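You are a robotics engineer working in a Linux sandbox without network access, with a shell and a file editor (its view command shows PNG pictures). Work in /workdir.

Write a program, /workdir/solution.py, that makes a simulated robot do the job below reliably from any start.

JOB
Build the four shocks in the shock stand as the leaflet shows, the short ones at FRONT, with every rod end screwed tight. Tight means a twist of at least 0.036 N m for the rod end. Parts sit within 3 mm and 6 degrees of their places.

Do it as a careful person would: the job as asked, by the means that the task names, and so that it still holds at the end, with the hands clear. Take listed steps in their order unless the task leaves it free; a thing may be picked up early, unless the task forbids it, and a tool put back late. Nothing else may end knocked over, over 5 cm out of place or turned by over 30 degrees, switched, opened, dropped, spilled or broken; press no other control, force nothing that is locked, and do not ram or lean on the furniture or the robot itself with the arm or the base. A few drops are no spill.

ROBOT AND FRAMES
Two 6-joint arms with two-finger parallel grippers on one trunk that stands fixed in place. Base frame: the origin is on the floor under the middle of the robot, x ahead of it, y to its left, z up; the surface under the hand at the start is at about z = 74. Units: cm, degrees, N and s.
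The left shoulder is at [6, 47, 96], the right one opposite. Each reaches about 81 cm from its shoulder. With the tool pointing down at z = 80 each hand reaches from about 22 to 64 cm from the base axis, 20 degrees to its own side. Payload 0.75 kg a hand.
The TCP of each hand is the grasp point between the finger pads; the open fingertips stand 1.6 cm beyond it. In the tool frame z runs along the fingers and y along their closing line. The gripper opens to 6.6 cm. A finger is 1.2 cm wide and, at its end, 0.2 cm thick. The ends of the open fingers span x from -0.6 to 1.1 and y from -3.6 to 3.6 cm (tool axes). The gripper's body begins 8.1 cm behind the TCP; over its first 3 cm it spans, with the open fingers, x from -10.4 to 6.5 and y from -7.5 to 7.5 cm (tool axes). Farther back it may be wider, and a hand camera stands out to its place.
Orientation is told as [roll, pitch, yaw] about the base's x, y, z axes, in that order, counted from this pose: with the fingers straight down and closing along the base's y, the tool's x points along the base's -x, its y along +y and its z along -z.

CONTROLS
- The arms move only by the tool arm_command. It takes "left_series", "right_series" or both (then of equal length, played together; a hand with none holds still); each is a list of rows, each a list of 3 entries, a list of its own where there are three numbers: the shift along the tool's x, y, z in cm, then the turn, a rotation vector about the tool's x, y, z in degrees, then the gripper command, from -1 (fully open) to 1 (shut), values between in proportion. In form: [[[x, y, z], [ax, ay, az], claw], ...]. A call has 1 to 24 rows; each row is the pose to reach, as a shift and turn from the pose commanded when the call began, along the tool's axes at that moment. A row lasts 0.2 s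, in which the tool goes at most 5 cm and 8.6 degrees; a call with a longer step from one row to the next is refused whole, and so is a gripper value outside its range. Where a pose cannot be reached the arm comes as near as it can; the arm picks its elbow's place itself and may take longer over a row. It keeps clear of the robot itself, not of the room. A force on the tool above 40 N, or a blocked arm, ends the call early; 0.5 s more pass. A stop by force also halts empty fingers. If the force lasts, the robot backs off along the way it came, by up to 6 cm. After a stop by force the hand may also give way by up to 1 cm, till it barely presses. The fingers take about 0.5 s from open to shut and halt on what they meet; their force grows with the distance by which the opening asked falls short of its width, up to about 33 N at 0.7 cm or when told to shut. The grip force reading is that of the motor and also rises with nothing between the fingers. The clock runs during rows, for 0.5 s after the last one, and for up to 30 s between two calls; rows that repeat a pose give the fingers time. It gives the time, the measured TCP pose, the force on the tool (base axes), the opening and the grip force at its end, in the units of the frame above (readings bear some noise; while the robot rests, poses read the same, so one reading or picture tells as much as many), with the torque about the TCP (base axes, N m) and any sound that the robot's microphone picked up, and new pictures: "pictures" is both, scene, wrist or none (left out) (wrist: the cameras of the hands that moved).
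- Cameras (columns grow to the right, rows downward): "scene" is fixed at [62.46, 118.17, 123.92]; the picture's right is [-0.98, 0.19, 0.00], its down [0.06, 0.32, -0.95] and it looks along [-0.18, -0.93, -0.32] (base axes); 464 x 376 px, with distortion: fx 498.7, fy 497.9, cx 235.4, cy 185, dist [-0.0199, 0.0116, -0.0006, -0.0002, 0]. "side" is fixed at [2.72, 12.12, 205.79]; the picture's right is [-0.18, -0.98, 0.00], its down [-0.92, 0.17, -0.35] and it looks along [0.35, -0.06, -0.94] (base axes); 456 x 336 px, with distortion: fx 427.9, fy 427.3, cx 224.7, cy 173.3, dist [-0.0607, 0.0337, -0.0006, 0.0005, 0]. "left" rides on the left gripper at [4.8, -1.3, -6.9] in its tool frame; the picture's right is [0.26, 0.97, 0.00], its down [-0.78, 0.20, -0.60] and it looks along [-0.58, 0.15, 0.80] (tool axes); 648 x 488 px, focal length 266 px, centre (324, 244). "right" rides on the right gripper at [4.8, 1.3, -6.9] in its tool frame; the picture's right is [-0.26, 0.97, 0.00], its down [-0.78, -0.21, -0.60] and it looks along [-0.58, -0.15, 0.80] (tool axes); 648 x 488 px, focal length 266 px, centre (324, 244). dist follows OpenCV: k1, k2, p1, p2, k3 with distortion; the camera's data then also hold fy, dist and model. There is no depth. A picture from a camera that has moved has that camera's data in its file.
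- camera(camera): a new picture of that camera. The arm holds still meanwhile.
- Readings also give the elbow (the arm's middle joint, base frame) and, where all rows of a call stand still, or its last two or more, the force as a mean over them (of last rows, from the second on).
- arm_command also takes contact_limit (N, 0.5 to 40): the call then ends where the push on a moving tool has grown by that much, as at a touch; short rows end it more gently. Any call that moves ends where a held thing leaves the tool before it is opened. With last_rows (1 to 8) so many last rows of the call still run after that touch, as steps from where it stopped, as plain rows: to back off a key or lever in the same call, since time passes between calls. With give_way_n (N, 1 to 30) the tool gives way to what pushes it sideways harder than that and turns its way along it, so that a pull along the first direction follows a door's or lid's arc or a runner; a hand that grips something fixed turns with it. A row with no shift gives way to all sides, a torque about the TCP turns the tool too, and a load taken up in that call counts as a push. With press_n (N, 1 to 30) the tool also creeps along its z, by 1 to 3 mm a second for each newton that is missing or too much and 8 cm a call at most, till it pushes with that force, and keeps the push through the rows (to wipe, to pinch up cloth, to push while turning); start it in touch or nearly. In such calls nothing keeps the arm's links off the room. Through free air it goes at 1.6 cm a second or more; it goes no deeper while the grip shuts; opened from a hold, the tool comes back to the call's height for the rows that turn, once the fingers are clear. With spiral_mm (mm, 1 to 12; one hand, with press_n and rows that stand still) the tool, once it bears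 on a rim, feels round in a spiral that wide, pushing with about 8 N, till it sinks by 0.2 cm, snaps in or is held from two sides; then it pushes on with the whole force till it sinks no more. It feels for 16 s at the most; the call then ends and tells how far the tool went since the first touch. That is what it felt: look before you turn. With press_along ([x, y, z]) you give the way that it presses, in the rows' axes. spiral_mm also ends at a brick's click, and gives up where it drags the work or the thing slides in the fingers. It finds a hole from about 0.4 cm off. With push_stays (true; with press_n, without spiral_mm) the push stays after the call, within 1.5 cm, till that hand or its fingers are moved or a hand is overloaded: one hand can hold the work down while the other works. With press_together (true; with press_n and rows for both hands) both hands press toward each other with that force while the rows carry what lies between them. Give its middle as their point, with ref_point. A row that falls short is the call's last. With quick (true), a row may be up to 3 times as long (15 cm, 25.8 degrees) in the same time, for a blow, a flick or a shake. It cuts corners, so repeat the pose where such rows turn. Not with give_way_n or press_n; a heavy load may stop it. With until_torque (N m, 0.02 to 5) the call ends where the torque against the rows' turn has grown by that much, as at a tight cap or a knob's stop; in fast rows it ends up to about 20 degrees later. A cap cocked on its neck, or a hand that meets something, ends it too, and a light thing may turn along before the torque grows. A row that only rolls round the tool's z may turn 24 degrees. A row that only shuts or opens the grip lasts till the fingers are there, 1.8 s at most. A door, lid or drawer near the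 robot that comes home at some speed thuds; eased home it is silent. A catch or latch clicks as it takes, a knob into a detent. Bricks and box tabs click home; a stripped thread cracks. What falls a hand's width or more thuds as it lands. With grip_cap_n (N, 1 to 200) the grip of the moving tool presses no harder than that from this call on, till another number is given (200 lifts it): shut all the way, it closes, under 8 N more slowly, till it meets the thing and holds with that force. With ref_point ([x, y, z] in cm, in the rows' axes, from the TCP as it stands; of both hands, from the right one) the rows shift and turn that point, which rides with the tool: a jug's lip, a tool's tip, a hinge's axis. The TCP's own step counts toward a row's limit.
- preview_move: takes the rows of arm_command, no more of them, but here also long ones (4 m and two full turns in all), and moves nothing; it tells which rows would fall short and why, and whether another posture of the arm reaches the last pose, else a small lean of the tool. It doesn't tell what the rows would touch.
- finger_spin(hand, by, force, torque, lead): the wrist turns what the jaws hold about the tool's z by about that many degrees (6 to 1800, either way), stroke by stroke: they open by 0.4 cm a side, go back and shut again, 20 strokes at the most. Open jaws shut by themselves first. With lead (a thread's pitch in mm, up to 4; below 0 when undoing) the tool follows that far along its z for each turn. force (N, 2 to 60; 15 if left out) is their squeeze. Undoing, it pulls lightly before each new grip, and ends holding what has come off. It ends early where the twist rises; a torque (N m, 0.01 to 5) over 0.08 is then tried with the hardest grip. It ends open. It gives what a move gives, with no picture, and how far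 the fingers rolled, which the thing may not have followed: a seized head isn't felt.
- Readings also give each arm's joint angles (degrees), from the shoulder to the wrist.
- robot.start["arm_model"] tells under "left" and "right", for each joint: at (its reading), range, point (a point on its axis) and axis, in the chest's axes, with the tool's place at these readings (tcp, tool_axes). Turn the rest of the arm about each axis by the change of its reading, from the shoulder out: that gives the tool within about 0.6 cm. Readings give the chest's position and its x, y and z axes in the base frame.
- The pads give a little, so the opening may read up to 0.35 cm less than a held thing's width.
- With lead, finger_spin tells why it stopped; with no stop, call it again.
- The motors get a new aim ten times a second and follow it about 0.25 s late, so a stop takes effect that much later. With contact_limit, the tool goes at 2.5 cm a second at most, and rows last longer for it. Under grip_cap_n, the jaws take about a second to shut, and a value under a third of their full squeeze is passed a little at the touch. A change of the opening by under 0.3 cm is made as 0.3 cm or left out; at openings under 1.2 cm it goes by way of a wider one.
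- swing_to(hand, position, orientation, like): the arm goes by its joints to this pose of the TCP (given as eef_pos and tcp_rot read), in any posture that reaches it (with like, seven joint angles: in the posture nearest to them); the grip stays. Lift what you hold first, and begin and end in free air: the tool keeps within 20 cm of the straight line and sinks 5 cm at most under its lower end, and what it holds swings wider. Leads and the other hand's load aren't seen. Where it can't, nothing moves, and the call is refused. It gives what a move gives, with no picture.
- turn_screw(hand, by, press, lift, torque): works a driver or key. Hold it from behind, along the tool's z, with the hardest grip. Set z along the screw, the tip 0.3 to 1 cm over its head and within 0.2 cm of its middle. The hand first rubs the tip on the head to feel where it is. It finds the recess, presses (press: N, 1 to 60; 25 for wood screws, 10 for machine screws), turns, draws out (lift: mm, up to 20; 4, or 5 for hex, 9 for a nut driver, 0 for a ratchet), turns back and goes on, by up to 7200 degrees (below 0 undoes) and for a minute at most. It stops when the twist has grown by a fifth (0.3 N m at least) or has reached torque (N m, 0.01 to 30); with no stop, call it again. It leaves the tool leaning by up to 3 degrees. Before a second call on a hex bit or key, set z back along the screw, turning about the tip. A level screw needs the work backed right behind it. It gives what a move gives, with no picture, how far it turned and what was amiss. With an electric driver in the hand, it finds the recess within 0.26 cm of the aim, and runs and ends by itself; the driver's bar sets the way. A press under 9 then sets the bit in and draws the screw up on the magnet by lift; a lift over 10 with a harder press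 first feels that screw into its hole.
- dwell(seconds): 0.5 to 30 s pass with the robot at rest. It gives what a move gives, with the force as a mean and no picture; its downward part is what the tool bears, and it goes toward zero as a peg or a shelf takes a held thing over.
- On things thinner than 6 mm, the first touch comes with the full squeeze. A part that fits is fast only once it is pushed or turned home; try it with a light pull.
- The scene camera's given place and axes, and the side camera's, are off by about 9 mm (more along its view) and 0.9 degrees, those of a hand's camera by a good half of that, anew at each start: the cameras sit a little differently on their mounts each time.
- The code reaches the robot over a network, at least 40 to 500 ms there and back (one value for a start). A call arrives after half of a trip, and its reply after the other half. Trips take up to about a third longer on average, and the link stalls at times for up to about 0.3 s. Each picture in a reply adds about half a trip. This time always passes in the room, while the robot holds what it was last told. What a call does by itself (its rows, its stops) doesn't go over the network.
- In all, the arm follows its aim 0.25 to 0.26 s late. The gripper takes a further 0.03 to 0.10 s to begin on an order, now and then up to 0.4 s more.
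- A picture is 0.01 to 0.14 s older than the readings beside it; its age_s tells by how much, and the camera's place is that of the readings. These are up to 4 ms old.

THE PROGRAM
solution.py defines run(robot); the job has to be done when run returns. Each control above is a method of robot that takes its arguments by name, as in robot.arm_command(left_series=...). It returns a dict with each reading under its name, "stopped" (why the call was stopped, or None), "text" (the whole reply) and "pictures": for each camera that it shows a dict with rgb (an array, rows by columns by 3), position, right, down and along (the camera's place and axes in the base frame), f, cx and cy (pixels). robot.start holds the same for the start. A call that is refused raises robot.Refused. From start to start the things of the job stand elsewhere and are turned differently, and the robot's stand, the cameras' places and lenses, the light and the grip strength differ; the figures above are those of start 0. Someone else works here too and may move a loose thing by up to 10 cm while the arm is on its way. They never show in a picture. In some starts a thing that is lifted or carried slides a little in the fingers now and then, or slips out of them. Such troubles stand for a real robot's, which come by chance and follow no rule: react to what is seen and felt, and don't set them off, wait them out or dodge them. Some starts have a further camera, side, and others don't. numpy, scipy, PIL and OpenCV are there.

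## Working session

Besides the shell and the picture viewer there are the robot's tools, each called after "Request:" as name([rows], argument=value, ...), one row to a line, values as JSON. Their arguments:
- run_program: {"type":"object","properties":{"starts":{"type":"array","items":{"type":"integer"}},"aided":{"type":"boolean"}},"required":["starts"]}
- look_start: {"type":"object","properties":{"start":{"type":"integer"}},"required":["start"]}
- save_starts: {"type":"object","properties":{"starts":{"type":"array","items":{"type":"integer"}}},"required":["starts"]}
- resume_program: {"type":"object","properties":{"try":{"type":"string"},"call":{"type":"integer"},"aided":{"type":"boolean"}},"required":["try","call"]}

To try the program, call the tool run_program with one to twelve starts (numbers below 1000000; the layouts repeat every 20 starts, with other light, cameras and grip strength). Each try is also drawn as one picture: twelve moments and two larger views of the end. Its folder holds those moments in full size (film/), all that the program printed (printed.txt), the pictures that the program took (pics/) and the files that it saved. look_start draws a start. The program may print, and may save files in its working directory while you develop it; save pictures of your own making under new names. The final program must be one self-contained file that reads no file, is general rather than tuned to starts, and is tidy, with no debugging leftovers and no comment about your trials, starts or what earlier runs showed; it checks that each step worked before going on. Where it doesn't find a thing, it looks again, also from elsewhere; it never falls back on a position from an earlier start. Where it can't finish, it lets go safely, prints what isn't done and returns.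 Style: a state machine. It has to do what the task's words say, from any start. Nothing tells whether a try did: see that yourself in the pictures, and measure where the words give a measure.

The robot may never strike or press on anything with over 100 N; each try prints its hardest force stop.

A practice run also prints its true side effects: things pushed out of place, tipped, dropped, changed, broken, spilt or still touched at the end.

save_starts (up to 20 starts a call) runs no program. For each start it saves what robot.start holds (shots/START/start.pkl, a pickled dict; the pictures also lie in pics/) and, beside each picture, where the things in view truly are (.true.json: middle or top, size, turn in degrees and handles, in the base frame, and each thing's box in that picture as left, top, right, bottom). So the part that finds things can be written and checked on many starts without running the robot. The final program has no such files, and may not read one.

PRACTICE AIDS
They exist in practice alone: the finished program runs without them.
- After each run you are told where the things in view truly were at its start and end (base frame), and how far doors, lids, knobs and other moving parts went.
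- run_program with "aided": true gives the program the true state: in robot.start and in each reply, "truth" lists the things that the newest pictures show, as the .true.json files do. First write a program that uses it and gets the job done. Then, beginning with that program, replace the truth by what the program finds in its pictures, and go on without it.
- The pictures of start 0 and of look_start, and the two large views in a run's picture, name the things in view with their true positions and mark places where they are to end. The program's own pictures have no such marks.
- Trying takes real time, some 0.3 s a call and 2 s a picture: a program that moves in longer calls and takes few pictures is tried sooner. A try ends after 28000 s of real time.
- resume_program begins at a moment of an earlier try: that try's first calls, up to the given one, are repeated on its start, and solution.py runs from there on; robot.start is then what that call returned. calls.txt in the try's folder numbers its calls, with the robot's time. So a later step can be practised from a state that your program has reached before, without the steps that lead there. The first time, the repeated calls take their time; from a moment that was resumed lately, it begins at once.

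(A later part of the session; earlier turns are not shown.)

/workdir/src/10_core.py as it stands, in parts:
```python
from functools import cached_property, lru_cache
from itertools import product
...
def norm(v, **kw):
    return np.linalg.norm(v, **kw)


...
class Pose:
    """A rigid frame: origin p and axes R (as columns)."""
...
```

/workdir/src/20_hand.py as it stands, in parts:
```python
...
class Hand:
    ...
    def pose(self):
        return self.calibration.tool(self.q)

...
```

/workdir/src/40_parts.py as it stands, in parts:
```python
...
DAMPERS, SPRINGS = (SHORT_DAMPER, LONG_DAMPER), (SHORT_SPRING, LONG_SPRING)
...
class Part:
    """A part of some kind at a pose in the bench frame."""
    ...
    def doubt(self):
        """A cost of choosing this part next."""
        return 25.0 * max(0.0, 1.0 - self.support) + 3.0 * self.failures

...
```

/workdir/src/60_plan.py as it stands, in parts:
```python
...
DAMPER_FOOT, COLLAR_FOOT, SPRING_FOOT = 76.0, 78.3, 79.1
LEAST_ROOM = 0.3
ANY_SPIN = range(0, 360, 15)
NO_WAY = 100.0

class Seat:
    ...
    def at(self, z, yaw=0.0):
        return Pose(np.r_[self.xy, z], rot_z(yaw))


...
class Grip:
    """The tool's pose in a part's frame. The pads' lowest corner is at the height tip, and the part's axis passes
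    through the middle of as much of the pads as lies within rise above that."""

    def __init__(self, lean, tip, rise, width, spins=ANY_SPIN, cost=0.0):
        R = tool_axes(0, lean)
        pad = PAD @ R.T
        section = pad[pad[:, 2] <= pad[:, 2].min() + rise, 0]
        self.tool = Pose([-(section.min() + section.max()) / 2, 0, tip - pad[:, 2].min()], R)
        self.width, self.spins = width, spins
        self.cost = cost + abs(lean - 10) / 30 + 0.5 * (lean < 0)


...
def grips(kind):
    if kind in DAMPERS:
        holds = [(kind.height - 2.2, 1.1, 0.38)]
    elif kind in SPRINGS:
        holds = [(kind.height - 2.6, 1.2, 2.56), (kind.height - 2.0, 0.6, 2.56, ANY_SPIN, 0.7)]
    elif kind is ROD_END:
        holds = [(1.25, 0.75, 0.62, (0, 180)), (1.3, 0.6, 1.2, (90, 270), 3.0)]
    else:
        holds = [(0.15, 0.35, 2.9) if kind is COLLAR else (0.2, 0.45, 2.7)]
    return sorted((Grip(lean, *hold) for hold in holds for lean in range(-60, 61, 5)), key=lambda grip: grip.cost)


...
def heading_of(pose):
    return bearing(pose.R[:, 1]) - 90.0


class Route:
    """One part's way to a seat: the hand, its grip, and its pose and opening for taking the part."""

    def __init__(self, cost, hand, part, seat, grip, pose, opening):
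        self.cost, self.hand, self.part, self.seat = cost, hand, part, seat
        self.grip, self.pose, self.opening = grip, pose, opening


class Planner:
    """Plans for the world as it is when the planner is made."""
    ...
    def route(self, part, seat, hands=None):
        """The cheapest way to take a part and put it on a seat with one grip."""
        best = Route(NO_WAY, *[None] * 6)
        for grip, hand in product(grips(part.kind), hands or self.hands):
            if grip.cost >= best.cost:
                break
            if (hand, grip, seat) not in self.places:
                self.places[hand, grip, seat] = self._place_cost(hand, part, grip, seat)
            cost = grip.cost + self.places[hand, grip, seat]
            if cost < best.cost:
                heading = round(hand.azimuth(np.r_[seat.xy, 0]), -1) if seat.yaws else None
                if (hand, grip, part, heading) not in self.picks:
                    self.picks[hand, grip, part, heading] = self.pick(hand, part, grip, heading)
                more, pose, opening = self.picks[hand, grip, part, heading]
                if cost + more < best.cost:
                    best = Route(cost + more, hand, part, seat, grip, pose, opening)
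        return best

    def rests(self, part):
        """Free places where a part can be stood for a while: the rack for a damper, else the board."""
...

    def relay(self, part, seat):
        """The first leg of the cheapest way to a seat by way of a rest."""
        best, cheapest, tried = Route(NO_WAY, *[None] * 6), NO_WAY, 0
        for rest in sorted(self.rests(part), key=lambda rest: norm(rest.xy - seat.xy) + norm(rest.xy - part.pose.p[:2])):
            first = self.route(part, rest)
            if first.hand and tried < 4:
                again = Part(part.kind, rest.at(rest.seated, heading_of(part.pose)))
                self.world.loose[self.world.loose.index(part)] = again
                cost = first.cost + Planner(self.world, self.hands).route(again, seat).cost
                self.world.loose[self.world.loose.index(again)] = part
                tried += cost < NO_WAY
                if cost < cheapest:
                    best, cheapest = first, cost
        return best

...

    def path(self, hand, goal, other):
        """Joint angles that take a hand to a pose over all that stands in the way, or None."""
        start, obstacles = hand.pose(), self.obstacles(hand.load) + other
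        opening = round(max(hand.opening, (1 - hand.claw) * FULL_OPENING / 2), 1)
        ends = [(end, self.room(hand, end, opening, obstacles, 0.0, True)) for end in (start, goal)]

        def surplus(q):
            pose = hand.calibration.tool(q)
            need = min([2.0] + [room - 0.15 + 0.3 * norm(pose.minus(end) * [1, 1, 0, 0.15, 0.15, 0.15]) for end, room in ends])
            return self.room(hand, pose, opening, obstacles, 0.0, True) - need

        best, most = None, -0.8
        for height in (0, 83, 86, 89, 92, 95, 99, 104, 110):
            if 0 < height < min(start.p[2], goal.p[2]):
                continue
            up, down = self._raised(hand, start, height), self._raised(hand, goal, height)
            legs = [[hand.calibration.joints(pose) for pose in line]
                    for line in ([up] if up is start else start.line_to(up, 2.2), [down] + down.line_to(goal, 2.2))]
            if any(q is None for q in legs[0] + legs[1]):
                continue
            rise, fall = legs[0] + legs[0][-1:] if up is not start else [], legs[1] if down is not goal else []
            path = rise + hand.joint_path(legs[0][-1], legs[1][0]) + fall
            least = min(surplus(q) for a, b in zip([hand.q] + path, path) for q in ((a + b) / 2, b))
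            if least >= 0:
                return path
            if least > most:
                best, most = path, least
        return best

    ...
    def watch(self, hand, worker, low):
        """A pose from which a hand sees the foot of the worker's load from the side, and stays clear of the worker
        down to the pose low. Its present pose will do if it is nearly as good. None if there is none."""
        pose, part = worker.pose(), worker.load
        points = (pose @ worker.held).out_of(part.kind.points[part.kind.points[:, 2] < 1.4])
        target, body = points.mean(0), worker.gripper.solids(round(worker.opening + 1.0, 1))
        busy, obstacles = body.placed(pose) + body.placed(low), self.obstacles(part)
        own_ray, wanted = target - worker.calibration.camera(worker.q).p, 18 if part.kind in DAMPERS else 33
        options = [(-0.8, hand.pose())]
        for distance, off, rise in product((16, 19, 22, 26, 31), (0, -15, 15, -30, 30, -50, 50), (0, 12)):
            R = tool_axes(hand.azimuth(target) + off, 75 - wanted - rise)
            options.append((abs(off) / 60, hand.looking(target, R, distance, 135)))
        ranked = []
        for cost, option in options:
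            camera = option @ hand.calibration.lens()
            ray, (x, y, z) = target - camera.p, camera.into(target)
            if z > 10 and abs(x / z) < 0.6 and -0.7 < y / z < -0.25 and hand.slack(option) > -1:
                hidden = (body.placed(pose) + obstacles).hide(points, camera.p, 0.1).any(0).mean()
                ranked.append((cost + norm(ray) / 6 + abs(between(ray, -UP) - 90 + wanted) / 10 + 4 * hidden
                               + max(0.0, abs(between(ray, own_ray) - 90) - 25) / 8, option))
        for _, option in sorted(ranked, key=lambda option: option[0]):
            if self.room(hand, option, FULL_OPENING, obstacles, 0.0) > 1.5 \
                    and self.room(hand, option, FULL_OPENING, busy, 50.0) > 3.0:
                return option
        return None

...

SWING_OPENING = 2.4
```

```bash
cd /workdir && python3 - <<'E'
s=open('src/60_plan.py').read()
s=s.replace('''    through the middle of as much of the pads as lies within rise above that."""

    def __init__(self, lean, tip, rise, width, spins=ANY_SPIN, cost=0.0):''','''    through the middle of as much of the pads as lies within rise above that, but at most past behind their ends."""

    def __init__(self, lean, tip, rise, width, spins=ANY_SPIN, cost=0.0, past=1.1):''')
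s=s.replace('''        self.tool = Pose([-(section.min() + section.max()) / 2, 0, tip - pad[:, 2].min()], R)
''','''        middle = max((section.min() + section.max()) / 2, pad[:, 0].max() - past)
        self.tool = Pose([-middle, 0, tip - pad[:, 2].min()], R)
''')
s=s.replace('''[(kind.height - 2.6, 1.2, 2.56), (kind.height - 2.0, 0.6, 2.56, ANY_SPIN, 0.7)]''','''[(kind.height - 2.5, 1.2, 2.56), (kind.height - 1.8, 0.9, 2.56, ANY_SPIN, 0.8)]''')
s=s.replace('''[(kind.height - 2.2, 1.1, 0.38)]''','''[(kind.height - 2.0, 1.1, 0.38), (kind.height - 1.3, 0.8, 0.38, ANY_SPIN, 1.5, 0.9)]''')
s=s.replace("(1.3, 0.6, 1.2, (90, 270), 3.0)]","(1.3, 0.6, 1.2, (90, 270), 3.0, 0.45)]")
a=s.index('    def relay('); b=s.index('    def path(')
s=s[:a]+'''    def supposing(self, part, seat):
        """A planner for when the part stands on the seat, and the part as it is there."""
        world, moved = copy(self.world), Part(part.kind, seat.at(seat.seated, heading_of(part.pose)))
        world.loose, world.mounted = [other for other in world.loose if other is not part], world.mounted + [moved]
        return Planner(world, self.hands), moved

    def relay(self, part, seat):
        """The first leg of the cheapest way to a seat by way of a rest, or None."""
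        ways = []
        for rest in sorted(self.rests(part), key=lambda rest: norm(rest.xy - seat.xy) + norm(rest.xy - part.pose.p[:2])):
            first = self.route(part, rest)
            if first.hand:
                planner, moved = self.supposing(part, rest)
                second = planner.route(moved, seat)
                ways += [(first.cost + second.cost, first)] if second.hand else []
            if len(ways) == 4:
                break
        return min(ways, key=lambda way: way[0])[1] if ways else None

    def _pairs(self, seats):
        """The routes that together fill the seats best, the easiest first. Some may lack a hand."""
        parts = [part for part in self.world.loose if part.kind in [seat.kind for seat in seats]]
        routes = {(part, seat): self.route(part, seat) for part in parts for seat in seats if part.kind is seat.kind}
        costs = np.array([[min(routes[part, seat].cost, 20 + norm(part.pose.p[:2] - seat.xy) / 10) + part.doubt()
                           if (part, seat) in routes else NO_WAY for seat in seats] for part in parts])
        pairs = sorted(zip(*linear_sum_assignment(costs.reshape(-1, len(seats)))), key=lambda pair: costs[pair])
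        return [routes[parts[i], seats[j]] for i, j in pairs if costs[i, j] < NO_WAY]

    def _in_good_order(self, seats):
        """A standing damper may bar the way to the next socket. Returns how few seats need stay empty, and the first
        route toward that."""
        best = len(seats), None
        for route in self._pairs(seats) if seats else []:
            if route.hand and best[0]:
                rest = [seat for seat in seats if seat is not route.seat]
                empty = self.supposing(route.part, route.seat)[0]._in_good_order(rest)[0]
                best = (empty, route) if empty < best[0] else best
        return best

    def next_route(self, seats):
        """What to do next toward filling the seats, or None."""
        route = self._in_good_order(seats)[1] if seats[0].kind in DAMPERS else None
        for pair in [] if route else self._pairs(seats):
            route = route or (pair if pair.hand else self.relay(pair.part, pair.seat))
        return route

'''+s[b:]
s=s.replace('''        best = Route(NO_WAY, *[None] * 6)
        for grip, hand in product''','''        best = Route(part, seat)
        for grip, hand in product''').replace("best = Route(cost + more, hand, part, seat, grip, pose, opening)","best = Route(part, seat, cost + more, hand, grip, pose, opening)")
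s=s.replace("def __init__(self, cost, hand, part, seat, grip, pose, opening):","def __init__(self, part, seat, cost=NO_WAY, hand=None, grip=None, pose=None, opening=None):")
s=s.replace("product((16, 19, 22, 26, 31), (0, -15, 15, -30, 30, -50, 50), (0, 12))","product((16, 19, 22, 26, 31, 36), (0, -15, 15, -30, 30, -50, 50), (-8, 0, 12))")
s=s.replace('''

SWING_OPENING = 2.4
''','').replace("LEAST_ROOM = 0.3\n","LEAST_ROOM = 0.3\nSWING_OPENING = 2.4\n")
open('src/60_plan.py','w').write(s)
s=open('src/10_core.py').read()
s=s.replace("from functools","from copy import copy\nfrom functools")
open('src/10_core.py','w').write(s)
E
(python3 dev/t_plan.py 0 1 2 3 4 5 6 7 8 9 > /tmp/p1.txt 2>&1 & python3 dev/t_plan.py 10 11 12 13 14 15 16 17 18 19 > /tmp/p2.txt 2>&1; wait); cat /tmp/p1.txt /tmp/p2.txt | grep -E "layout|RELAY|NO ROUTE|none|NONE|None|Error|cost +([5-9]|[1-9][0-9])\.|stroke [78]|  [3-9]\.[0-9]\+|[1-9][0-9]\.[0-9]\+" | cut -c1-200
```

```text
layout 0 [45.  -1.8  0. ]
layout 1 [45.  -1.8  0. ]
layout 2 [ 50.  -21.8   0. ]
   right long damper  [ 6. 24.] ->  -2.4 cost 6.5 phi  35 pick(lean  35 hd    1 op 2.0) place(hd   15 fall 0.0) rows 27 watch 19  0.2+0.1s
   left  short damper [ 6. 29.] ->  18.0 RELAY cost 2.2 phi  50 pick(lean  50 hd  -22 op 2.0) place(hd   15 fall 0.0) rows 20 watch 19  0.5+0.1s
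layout 3 [ 45.  -16.8   0. ]
   left  long damper  [ 6. 24.] ->  18.0 RELAY cost 0.7 phi  30 pick(lean  30 hd   -3 op 2.0) place(hd    0 fall 0.0) rows 6 watch 19  0.4+0.0s
   right long spring  [ 15. -35.] ->  -2.4 cost 6.4 phi  50 pick(lean -40 hd  161 op 4.2) place(hd  -45 fall 0.8) rows 48 watch 26  0.8+0.1s
   NO ROUTE ['the short spring of shock 2'] [array([13.9 , -4.5 , 75.28])]
layout 4 [45.  -6.8  0. ]
   left  long damper  [ 6. 24.] ->  -7.2 cost 10.0 phi  45 pick(lean  45 hd  -27 op 2.0) place(hd    0 fall 0.0) rows 26 watch 16  0.1+0.1s
   NO ROUTE ['the short spring of shock 1'] [array([13.  , -5.8 , 75.28])]
layout 5 [45.  -6.8  0. ]
   left  long damper  [ 6. 24.] ->  -7.2 cost 10.0 phi  45 pick(lean  45 hd  -27 op 2.0) place(hd    0 fall 0.0) rows 26 watch 16  0.1+0.1s
layout 6 [ 50.  -16.8   0. ]
   left  long damper  [ 6. 24.] ->  12.5 RELAY cost 1.8 phi  50 pick(lean  50 hd  -22 op 2.0) place(hd    0 fall 0.0) rows 15 watch 26  0.4+0.0s
layout 7 [45.  -6.8  0. ]
   left  long damper  [ 6. 24.] ->  -7.2 cost 10.1 phi  45 pick(lean  45 hd  -27 op 2.0) place(hd    0 fall 0.0) rows 26 watch 16  0.1+0.1s
layout 8 [ 50.  -21.8   0. ]
   right long damper  [ 6. 24.] ->  -2.4 cost 6.5 phi  35 pick(lean  35 hd    1 op 2.0) place(hd   15 fall 0.0) rows 27 watch 19  0.2+0.1s
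   left  short damper [ 6. 29.] ->  18.0 RELAY cost 2.2 phi  50 pick(lean  50 hd  -22 op 2.0) place(hd  -15 fall 0.0) rows 8 watch 19  0.5+0.0s
   left  collar       [-6. 39.] ->  24.0 RELAY cost 0.1 phi  10 pick(lean  10 hd   -8 op 4.5) place(hd    0 fall 0.0) rows 8 watch 26  1.7+0.0s
layout 9 [45.  -6.8  0. ]
   left  long damper  [ 6. 24.] ->  -7.2 cost 10.1 phi  45 pick(lean  45 hd  -27 op 2.0) place(hd    0 fall 0.0) rows 26 watch 16  0.1+0.1s
layout 10 [50.  -1.8  0. ]
   left  long damper  [ 6. 12.] ->  -7.2 cost 6.5 phi  50 pick(lean  50 hd  -24 op 2.0) place(hd   15 fall 0.0) rows 26 watch 16  0.1+0.2s
   right short spring [12. -3.] ->   7.2 cost 6.3 phi  55 pick(lean  55 hd   38 op 4.2) place(hd  -30 fall 2.5) rows 32 watch 19  0.4+0.1s
layout 11 [45.  -6.8  0. ]
   left  long damper  [ 6. 24.] ->  -7.2 cost 10.0 phi  45 pick(lean  45 hd  -27 op 2.0) place(hd    0 fall 0.0) rows 26 watch 16  0.1+0.1s
layout 12 [ 50.  -11.8   0. ]
   left  short damper [ 6. 29.] ->   2.4 cost 6.7 phi  50 pick(lean  50 hd  -30 op 2.0) place(hd   15 fall 0.0) rows 30 watch 22  0.2+0.2s
   left  long damper  [ 6. 24.] ->  -2.4 cost 9.2 phi  55 pick(lean  55 hd  -25 op 2.0) place(hd    0 fall 0.0) rows 26 watch same  0.1+0.1s
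   left  collar       [-11.  38.] ->   2.4 cost 6.2 phi  50 pick(lean  50 hd   48 op 4.5) place(hd  -30 fall 3.3) rows 37 watch 19  0.3+0.1s
layout 13 [45.  -6.8  0. ]
   left  long damper  [ 6. 24.] ->  -7.2 cost 10.1 phi  45 pick(lean  45 hd  -27 op 2.0) place(hd    0 fall 0.0) rows 26 watch 16  0.1+0.1s
layout 14 [45.  -6.8  0. ]
   left  long damper  [ 6. 24.] ->  -7.2 cost 10.1 phi  45 pick(lean  45 hd  -27 op 2.0) place(hd    0 fall 0.0) rows 26 watch 16  0.1+0.1s
layout 15 [50.  -1.8  0. ]
   left  long damper  [ 6. 12.] ->  -7.2 cost 6.5 phi  50 pick(lean  50 hd  -24 op 2.0) place(hd   15 fall 0.0) rows 26 watch 16  0.1+0.1s
   NO ROUTE ['the short spring of shock 2'] [array([13.2 , -9.7 , 75.28])]
layout 16 [45.  -6.8  0. ]
   left  long damper  [ 6. 24.] ->  -7.2 cost 10.1 phi  45 pick(lean  45 hd  -27 op 2.0) place(hd    0 fall 0.0) rows 26 watch 16  0.1+0.1s
layout 17 [45.  -6.8  0. ]
   left  long damper  [ 6. 24.] ->  -7.2 cost 10.0 phi  45 pick(lean  45 hd  -27 op 2.0) place(hd    0 fall 0.0) rows 26 watch 16  0.1+0.2s
layout 18 [45.  -6.8  0. ]
   left  long damper  [ 6. 24.] ->  -7.2 cost 10.0 phi  45 pick(lean  45 hd  -27 op 2.0) place(hd    0 fall 0.0) rows 26 watch 16  0.1+0.1s
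layout 19 [ 50.  -11.8   0. ]
   left  short damper [ 6. 29.] ->   2.4 cost 6.7 phi  50 pick(lean  50 hd  -30 op 2.0) place(hd   15 fall 0.0) rows 30 watch 22  0.2+0.1s
   left  long damper  [ 6. 24.] ->  -2.4 cost 9.2 phi  55 pick(lean  55 hd  -25 op 2.0) place(hd    0 fall 0.0) rows 26 watch same  0.1+0.1s
   right long spring  [ 14. -28.] ->  -2.4 cost 7.0 phi  60 pick(lean -30 hd  170 op 4.2) place(hd  -45 fall 0.3) rows 53 watch 26  0.4+0.2s
```

```bash
cd /workdir && ls -la . src dev && wc -l src/*.py && cat build.py && cat src/10_core.py
```

```text
.:
total 88
drwxr-xr-x 10 agent agent  4096 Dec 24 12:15 .
drwxr-xr-x 22 root  root   4096 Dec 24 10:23 ..
-rw-r--r--  1 agent agent   637 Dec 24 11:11 build.py
drwxr-xr-x  2 agent agent  4096 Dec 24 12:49 dev
drwxr-xr-x  3 agent agent  4096 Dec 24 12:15 old
drwxr-xr-x  2 agent agent  4096 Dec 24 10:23 pics
drwxr-xr-x 28 agent agent  4096 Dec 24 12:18 runs
drwxr-xr-x 22 agent agent  4096 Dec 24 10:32 shots
-rw-r--r--  1 agent agent 38494 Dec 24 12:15 solution.py
drwxr-xr-x  2 agent agent  4096 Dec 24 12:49 src
drwxr-xr-x  3 agent agent  4096 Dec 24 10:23 start0
drwxr-xr-x  2 agent agent  4096 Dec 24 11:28 v

dev:
total 11260
drwxr-xr-x  2 agent agent    4096 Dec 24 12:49 .
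drwxr-xr-x 10 agent agent    4096 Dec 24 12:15 ..
-rw-r--r--  1 agent agent 2301489 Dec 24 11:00 D.pkl
-rw-r--r--  1 agent agent 9049833 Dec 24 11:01 D2.pkl
-rw-r--r--  1 agent agent    3789 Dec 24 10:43 base.py
-rw-r--r--  1 agent agent     649 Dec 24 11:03 col1.py
-rw-r--r--  1 agent agent    1092 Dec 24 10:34 e1.py
-rw-r--r--  1 agent agent     938 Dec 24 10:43 e2.py
-rw-r--r--  1 agent agent    2084 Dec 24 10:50 e3.py
-rw-r--r--  1 agent agent    6281 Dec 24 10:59 fit0.py
-rw-r--r--  1 agent agent    1610 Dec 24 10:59 fit1.py
-rw-r--r--  1 agent agent    1673 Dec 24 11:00 fit2.py
-rw-r--r--  1 agent agent    2029 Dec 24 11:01 fit3.py
-rw-r--r--  1 agent agent    2129 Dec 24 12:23 fr.py
-rw-r--r--  1 agent agent    1161 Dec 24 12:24 fr2.py
-rw-r--r--  1 agent agent     618 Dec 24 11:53 g1.py
-rw-r--r--  1 agent agent    1180 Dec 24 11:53 g2.py
-rw-r--r--  1 agent agent    1150 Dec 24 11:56 g3.py
-rw-r--r--  1 agent agent    1443 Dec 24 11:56 g4.py
-rw-r--r--  1 agent agent     468 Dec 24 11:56 g5.py
-rw-r--r--  1 agent agent    5612 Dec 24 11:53 grip.pkl
-rw-r--r--  1 agent agent    1156 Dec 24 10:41 kin.py
-rw-r--r--  1 agent agent     406 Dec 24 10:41 kin0.py
-rw-r--r--  1 agent agent     745 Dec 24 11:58 lay.py
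-rw-r--r--  1 agent agent    3347 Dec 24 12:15 log.py
-rw-r--r--  1 agent agent     129 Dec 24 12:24 m1.py
-rw-r--r--  1 agent agent    1150 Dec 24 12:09 m2.py
-rw-r--r--  1 agent agent     947 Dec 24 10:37 mont.py
-rw-r--r--  1 agent agent    2741 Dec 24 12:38 off.py
-rw-r--r--  1 agent agent    1492 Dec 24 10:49 plot.py
-rw-r--r--  1 agent agent     160 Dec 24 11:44 rd.py
-rw-r--r--  1 agent agent    1311 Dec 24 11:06 t_core.py
-rw-r--r--  1 agent agent    1705 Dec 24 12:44 t_find.py
-rw-r--r--  1 agent agent    3152 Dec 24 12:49 t_plan.py
-rw-r--r--  1 agent agent     684 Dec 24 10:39 util.py
-rw-r--r--  1 agent agent    1212 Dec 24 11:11 x1.py
-rw-r--r--  1 agent agent     980 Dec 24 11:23 x2.py
-rw-r--r--  1 agent agent    1557 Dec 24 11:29 x3.py
-rw-r--r--  1 agent agent    1154 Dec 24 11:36 x4.py
-rw-r--r--  1 agent agent    1216 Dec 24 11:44 x5.py
-rw-r--r--  1 agent agent    2930 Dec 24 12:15 x6.py
-rw-r--r--  1 agent agent    5169 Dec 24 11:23 xlib.py

src:
total 88
drwxr-xr-x  2 agent agent  4096 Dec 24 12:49 .
drwxr-xr-x 10 agent agent  4096 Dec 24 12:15 ..
-rw-r--r--  1 agent agent 12949 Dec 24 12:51 10_core.py
-rw-r--r--  1 agent agent 10011 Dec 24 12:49 20_hand.py
-rw-r--r--  1 agent agent 10968 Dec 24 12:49 30_view.py
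-rw-r--r--  1 agent agent 12005 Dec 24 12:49 40_parts.py
-rw-r--r--  1 agent agent  6639 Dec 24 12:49 50_world.py
-rw-r--r--  1 agent agent 17903 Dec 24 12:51 60_plan.py
  339 src/10_core.py
  200 src/20_hand.py
  190 src/30_view.py
  212 src/40_parts.py
  122 src/50_world.py
  327 src/60_plan.py
 1390 total
#!/usr/bin/env python3
"""build.py            -> final solution.py (src only)
   build.py dev/x.py.. -> src + dev/log.py + the given files"""
import sys, glob
files = sorted(glob.glob('/workdir/src/[0-9]*.py'))
extra = [a for a in sys.argv[1:] if a.endswith('.py')]
sets = [a for a in sys.argv[1:] if '=' in a]
text = ''.join(open(f).read() for f in files)
if len(sys.argv) > 1:
    text += '\n\n' + open('/workdir/dev/log.py').read() + '\n' + '\n'.join(sets) + '\n' + ''.join('\n' + open(f).read() for f in extra)
compile(text, 'solution.py', 'exec')
open('/workdir/solution.py', 'w').write(text)
print(len(text.splitlines()), 'lines')
from copy import copy
from functools import cached_property, lru_cache
from itertools import product

import cv2
import numpy as np
from scipy.optimize import linear_sum_assignment
from scipy.spatial import ConvexHull

cv2.setNumThreads(1)

# Lengths are in cm and angles in degrees. The bench frame has its origin under the middle of the row of sockets,
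# y along the row toward FRONT, x away from the lettering, and z as in the base frame.
UP = np.array([0.0, 0.0, 1.0])
TABLE_Z = 74.0
BOARD = np.array([[-16.0, -32.0, TABLE_Z], [9.96, 32.0, 74.9]])
PLATE = np.array([[-4.16, -10.29, 74.9], [2.9, 10.29, 75.95]])
BLOCK = np.array([[-2.0, -9.61, 75.95], [2.01, 9.61, 77.32]])
RACK = np.array([[4.7, 10.55, 74.9], [8.3, 30.95, 76.55]])
RACK_HOLES = [np.array([6.5, 12.5 + 5.5 * k, 75.25]) for k in range(4)]
SOCKET_Y = (7.2, 2.4, -2.4, -7.2)
RING_IN, RING_OUT, RING_Z = 1.225, 1.665, 78.04


class Trouble(Exception):
    """A step did not come off; the state machine decides how to go on."""


# ---------------------------------------------------------------------------------------------------------------------
# Geometry
# ---------------------------------------------------------------------------------------------------------------------

def norm(v, **kw):
    return np.linalg.norm(v, **kw)


def unit(v):
    return np.asarray(v, float) / max(norm(v), 1e-12)


def wrap(angle, period=360.0):
    return (angle + period / 2) % period - period / 2


def bearing(v):
    return np.degrees(np.arctan2(v[1], v[0]))


def between(a, b):
    return np.degrees(np.arccos(np.clip(unit(a) @ unit(b), -1, 1)))


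def turn(v):
    """Rotation matrix of a rotation vector."""
    return cv2.Rodrigues(np.radians(np.asarray(v, float)))[0]


def turn_of(R):
    """Rotation vector of a rotation matrix."""
    v = np.array([R[2, 1] - R[1, 2], R[0, 2] - R[2, 0], R[1, 0] - R[0, 1]]) / 2
    s, c = norm(v), (np.trace(R) - 1) / 2
    if c < -0.99:
        return np.degrees(cv2.Rodrigues(R)[0].ravel())
    return np.degrees(v * (np.arctan2(s, c) / s if s > 1e-9 else 1.0))


def turn_onto(a, b):
    """The least rotation that takes direction a to direction b."""
    axis = np.cross(a, b)
    return turn(unit(axis if norm(axis) > 1e-9 else across(a)[0]) * between(a, b))


def across(axis):
    """Two unit vectors square to the axis and to each other."""
    u = unit(np.cross(axis, UP if abs(axis[2]) < 0.9 else [0.0, 1.0, 0.0]))
    return u, np.cross(axis, u)


def rot_y(angle):
    c, s = np.cos(np.radians(angle)), np.sin(np.radians(angle))
    return np.array([[c, 0, s], [0, 1, 0], [-s, 0, c]])


def rot_z(angle):
    c, s = np.cos(np.radians(angle)), np.sin(np.radians(angle))
    return np.array([[c, -s, 0], [s, c, 0], [0, 0, 1]])


def squared_up(M):
    u, _, v = np.linalg.svd(M)
    return u @ v


def tool_axes(heading, lean):
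    """Fingers down with a level closing line. The camera looks toward the heading; the fingers lean that way."""
    return rot_z(heading) @ rot_y(180.0 - lean)


class Pose:
    """A rigid frame: origin p and axes R (as columns)."""

    def __init__(self, p, R):
        self.p, self.R = np.array(p, float), R

    def __matmul__(self, other):
        return Pose(self.p + self.R @ other.p, self.R @ other.R)

    def inverse(self):
        return Pose(-self.R.T @ self.p, self.R.T)

    def out_of(self, points):
        return self.p + np.asarray(points) @ self.R.T

    def into(self, points):
        return (np.asarray(points) - self.p) @ self.R

    def shifted(self, shift):
        return Pose(self.p + shift, self.R)

    def nudged(self, d):
        return Pose(self.p + d[:3], turn(d[3:]) @ self.R)

    def minus(self, other):
        return np.r_[self.p - other.p, turn_of(self.R @ other.R.T)]

    def turned_about(self, point, R):
        return Pose(point + R @ (self.p - point), R @ self.R)

    def line_to(self, goal, step, turn_step=6.0):
        d = goal.minus(self)
        n = int(max(1, np.ceil(norm(d[:3]) / step), np.ceil(norm(d[3:]) / turn_step)))
        return [self.nudged(d * k / n) for k in range(1, n + 1)]


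def box(low, high):
    return np.array([[x, y, z] for x in (low[0], high[0]) for y in (low[1], high[1]) for z in (low[2], high[2])], float)


def lathe(profile, sides=24):
    """Points on the circles of a body of revolution about z, given as (z, radius) pairs."""
    t = np.arange(sides) * 2 * np.pi / sides
    return np.vstack([np.c_[r * np.cos(t), r * np.sin(t), np.full(sides, z)] for z, r in profile])


def prism(low, high, radius):
    return lathe([(low, radius * 1.05), (high, radius * 1.05)], 8)


def along_lines(corners, step):
    """Points along a chain of corners."""
    return np.vstack([np.linspace(a, b, int(norm(b - a) / step) + 2) for a, b in zip(corners, corners[1:])])


class Solids:
    """Convex bodies, each with its corners and its faces (outward normal, offset)."""

    FACES = 10

    def __init__(self, corners=(), faces=None):
        self.corners = list(corners)
        if faces is None:
            faces = [np.resize(np.unique(ConvexHull(c).equations.round(5), axis=0), (self.FACES, 4)) for c in corners]
        self.faces = np.reshape(faces, (-1, self.FACES, 4))

    def __add__(self, other):
        return Solids(self.corners + other.corners, np.vstack([self.faces, other.faces]))

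    def placed(self, pose):
        normals = self.faces[..., :3] @ pose.R.T
        offsets = self.faces[..., 3:] - normals @ pose.p[:, None]
        return Solids([pose.out_of(c) for c in self.corners], np.concatenate([normals, offsets], 2))

    @cached_property
    def points(self):
        """The corners, and some points inside."""
        return np.vstack([np.vstack([c, (c[::2] + c.mean(0)) / 2, c.mean(0)]) for c in self.corners])

    def _heights(self, points):
        faces = self.faces.transpose(1, 0, 2).astype(np.float32)
        return faces[..., :3] @ np.asarray(points, np.float32).T + faces[..., 3:]

    def gap(self, points):
        """A lower bound of the distance to the nearest of the points; negative if one lies inside."""
        return float(self._heights(points).max(0).min(initial=50.0))

    def hide(self, points, eye, grow):
        """For each body, which of the points it hides from the eye."""
        a, b = self._heights(points) - grow, self._heights(eye[None]) - grow
        t = a / np.where(a == b, 1e-9, a - b)
        enter, leave = np.where(a > 0, np.where(b > 0, 2, t), 0).max(0), np.where(b > 0, t, 1).min(0)
        return enter < leave


def ground_at(point):
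    """Height of the level surface under a point."""
    for low, high in (BLOCK, PLATE, RACK, BOARD):
        if (low[:2] < point[:2]).all() and (point[:2] < high[:2]).all():
            return high[2]
    return TABLE_Z


STAND = Solids([box(*PLATE), box(*BLOCK), box(*RACK)]
               + [prism(BLOCK[1, 2], RING_Z, RING_OUT) + [0, y, 0] for y in SOCKET_Y])


# ---------------------------------------------------------------------------------------------------------------------
# Arm kinematics and their calibration
# ---------------------------------------------------------------------------------------------------------------------

JOINTS = [0, 1, 3, 4, 5, 6]
TOOL_DOWN = np.diag([-1.0, 1.0, -1.0])


def read_pose(reading, side):
    roll, pitch, yaw = reading[side + "_tcp_rot"]
    return Pose(reading[side + "_eef_pos"], rot_z(yaw) @ rot_y(pitch) @ turn([roll, 0, 0]) @ TOOL_DOWN)


def given_camera(picture):
    return Pose(picture["position"], squared_up(np.array([picture[k] for k in ("right", "down", "along")]).T))


class Linkage:
    """The arm as its motors read it: waist, shoulder, elbow and a spherical wrist."""

    def __init__(self, model, chest):
        points, at = np.array(model["point"]), model["at"]
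        self.sign = np.sign(model["axis"][0][2])
        self.shoulder = points[1] + np.round(chest, 1)
        upper = points[3] - points[1]
        self.upper, self.fore = norm(upper), norm(points[5] - points[3])
        self.tool = norm(model["tcp"] - points[5])
        self.crank = np.degrees(np.arctan2(upper @ rot_z(self.sign * at[0])[:, 0], upper[2])) - at[1]
        self.limits = np.array(model["range"])[JOINTS]

    def forward(self, q):
        waist = rot_z(self.sign * q[0])
        fore = waist @ rot_y(q[1] + q[2])
        R = fore @ rot_z(self.sign * q[3]) @ rot_y(q[4]) @ rot_z(self.sign * q[5])
        elbow = self.shoulder + waist @ rot_y(q[1] + self.crank)[:, 2] * self.upper
        return Pose(elbow + fore[:, 2] * self.fore + R[:, 2] * self.tool, R)

    def inverse(self, pose):
        """Joint angles with the elbow up, or None where the wrist is out of reach."""
        w = pose.p - pose.R[:, 2] * self.tool - self.shoulder
        c = (w @ w - self.upper ** 2 - self.fore ** 2) / (2 * self.upper * self.fore)
        if abs(c) >= 1:
            return None
        bend = np.arccos(c)
        rise = np.arctan2(np.hypot(w[0], w[1]), w[2]) - np.arctan2(self.fore * np.sin(bend), self.upper + self.fore * c)
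        waist, shoulder, elbow = bearing(w), np.degrees(rise) - self.crank, np.degrees(bend) + self.crank
        W = (rot_z(waist) @ rot_y(shoulder + elbow)).T @ pose.R
        return np.array([self.sign * waist, shoulder, elbow, self.sign * bearing(W[:2, 2]),
                         np.degrees(np.arccos(np.clip(W[2, 2], -1, 1))), self.sign * bearing([-W[2, 0], W[2, 1]])])

    def refined(self, q, pose, weight):
        """Joint angles that agree best with a coarse reading q and a reading of the tool's pose."""
        here = self.forward(q)
        J = np.array([self.forward(q + d).minus(here) for d in np.eye(6) * 0.01]).T / 0.01 * weight[:, None]
        return q + np.linalg.solve(J.T @ J + np.eye(6), J.T @ (pose.minus(here) * weight))


class Calibration:
    """Where the tool and its camera truly are in the bench frame for given motor angles, learned from pictures.

    The unknowns: the camera's seat (6), joint offsets (6), the shoulder's place and turn (6) and sag of two joints."""

    SPREAD = np.r_[0.6, 0.4, 0.8, [0.5] * 3, 1.5, 1.0, 1.0, 3.0, 2.5, 3.0, 2.0, 2.0, 0.6, 0.5, 0.5, 3.0, 0.4, 0.4]
    SCATTER = np.diag([0.02] * 3 + [0.04] * 3) ** 2

    def __init__(self, linkage, mount):
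        self.linkage, self.mount = linkage, mount
        self.guess_bench(np.zeros(2), 0.0)

    def guess_bench(self, middle, yaw):
        """Start afresh from a rough idea of where the stand is in the base frame."""
        shoulder = self.linkage.shoulder
        self.prior = np.zeros(20)
        self.prior[12:15] = rot_z(-yaw) @ (shoulder - np.r_[middle, 0.0]) - shoulder
        self.prior[17] = -yaw
        self.x, self.cov = self.prior.copy(), np.diag(self.SPREAD ** 2)
        self.fixes = []

    def _offsets(self, q, x):
        upper, fore = np.sin(np.radians([q[1] + self.linkage.crank, q[1] + q[2]]))
        return x[6:12] + np.array([0, x[18] * (upper + 0.6 * fore - 1.2), x[19] * (fore - 0.9), 0, 0, 0])

    def _base(self, x):
        R, shoulder = rot_z(x[17]) @ turn([x[15], x[16], 0]), self.linkage.shoulder
        return Pose(shoulder + x[12:15] - R @ shoulder, R)

    def shoulder(self):
        return self.linkage.shoulder + self.x[12:15]

    def tool(self, q, x=None):
        x = self.x if x is None else x
        return self._base(x) @ self.linkage.forward(q + self._offsets(q, x))

    def lens(self, x=None):
        """The camera in the tool's frame."""
        x = self.x if x is None else x
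        return self.mount.nudged(x[:6])

    def camera(self, q, x=None):
        return self.tool(q, x) @ self.lens(x)

    def joints(self, pose):
        q = self.linkage.inverse(self._base(self.x).inverse() @ pose)
        return None if q is None else q - self._offsets(q - self.x[6:12], self.x)

    def _slopes(self, q):
        here = self.camera(q)
        return np.array([self.camera(q, self.x + d).minus(here) for d in np.eye(20) * 0.01]).T / 0.01

    def camera_doubt(self, q):
        J = self._slopes(q)
        return J @ self.cov @ J.T + self.SCATTER

    def learn(self, q, camera, information):
        """Take in one camera pose measured against the bench."""
        H = information
        self.fixes.append([q, camera, H - H @ np.linalg.solve(H + np.linalg.inv(self.SCATTER), H), self._slopes(q)])
        del self.fixes[20:-40]
        for _ in range(3):
            self._solve(relinearise=len(self.fixes) < 12)

    def _solve(self, relinearise):
        H = np.diag(self.SPREAD ** -2.0)
        g = H @ (self.x - self.prior)
        for fix in self.fixes:
            if relinearise:
                fix[3] = self._slopes(fix[0])
            q, camera, W, J = fix
            r = self.camera(q).minus(camera)
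            weight = 1 / (1 + r @ W @ r / 20) if len(self.fixes) > 5 and fix is not self.fixes[-1] else 1.0
            H += weight * J.T @ W @ J
            g += weight * J.T @ W @ r
        self.cov = np.linalg.inv(H)
        self.x = self.x - self.cov @ g
```

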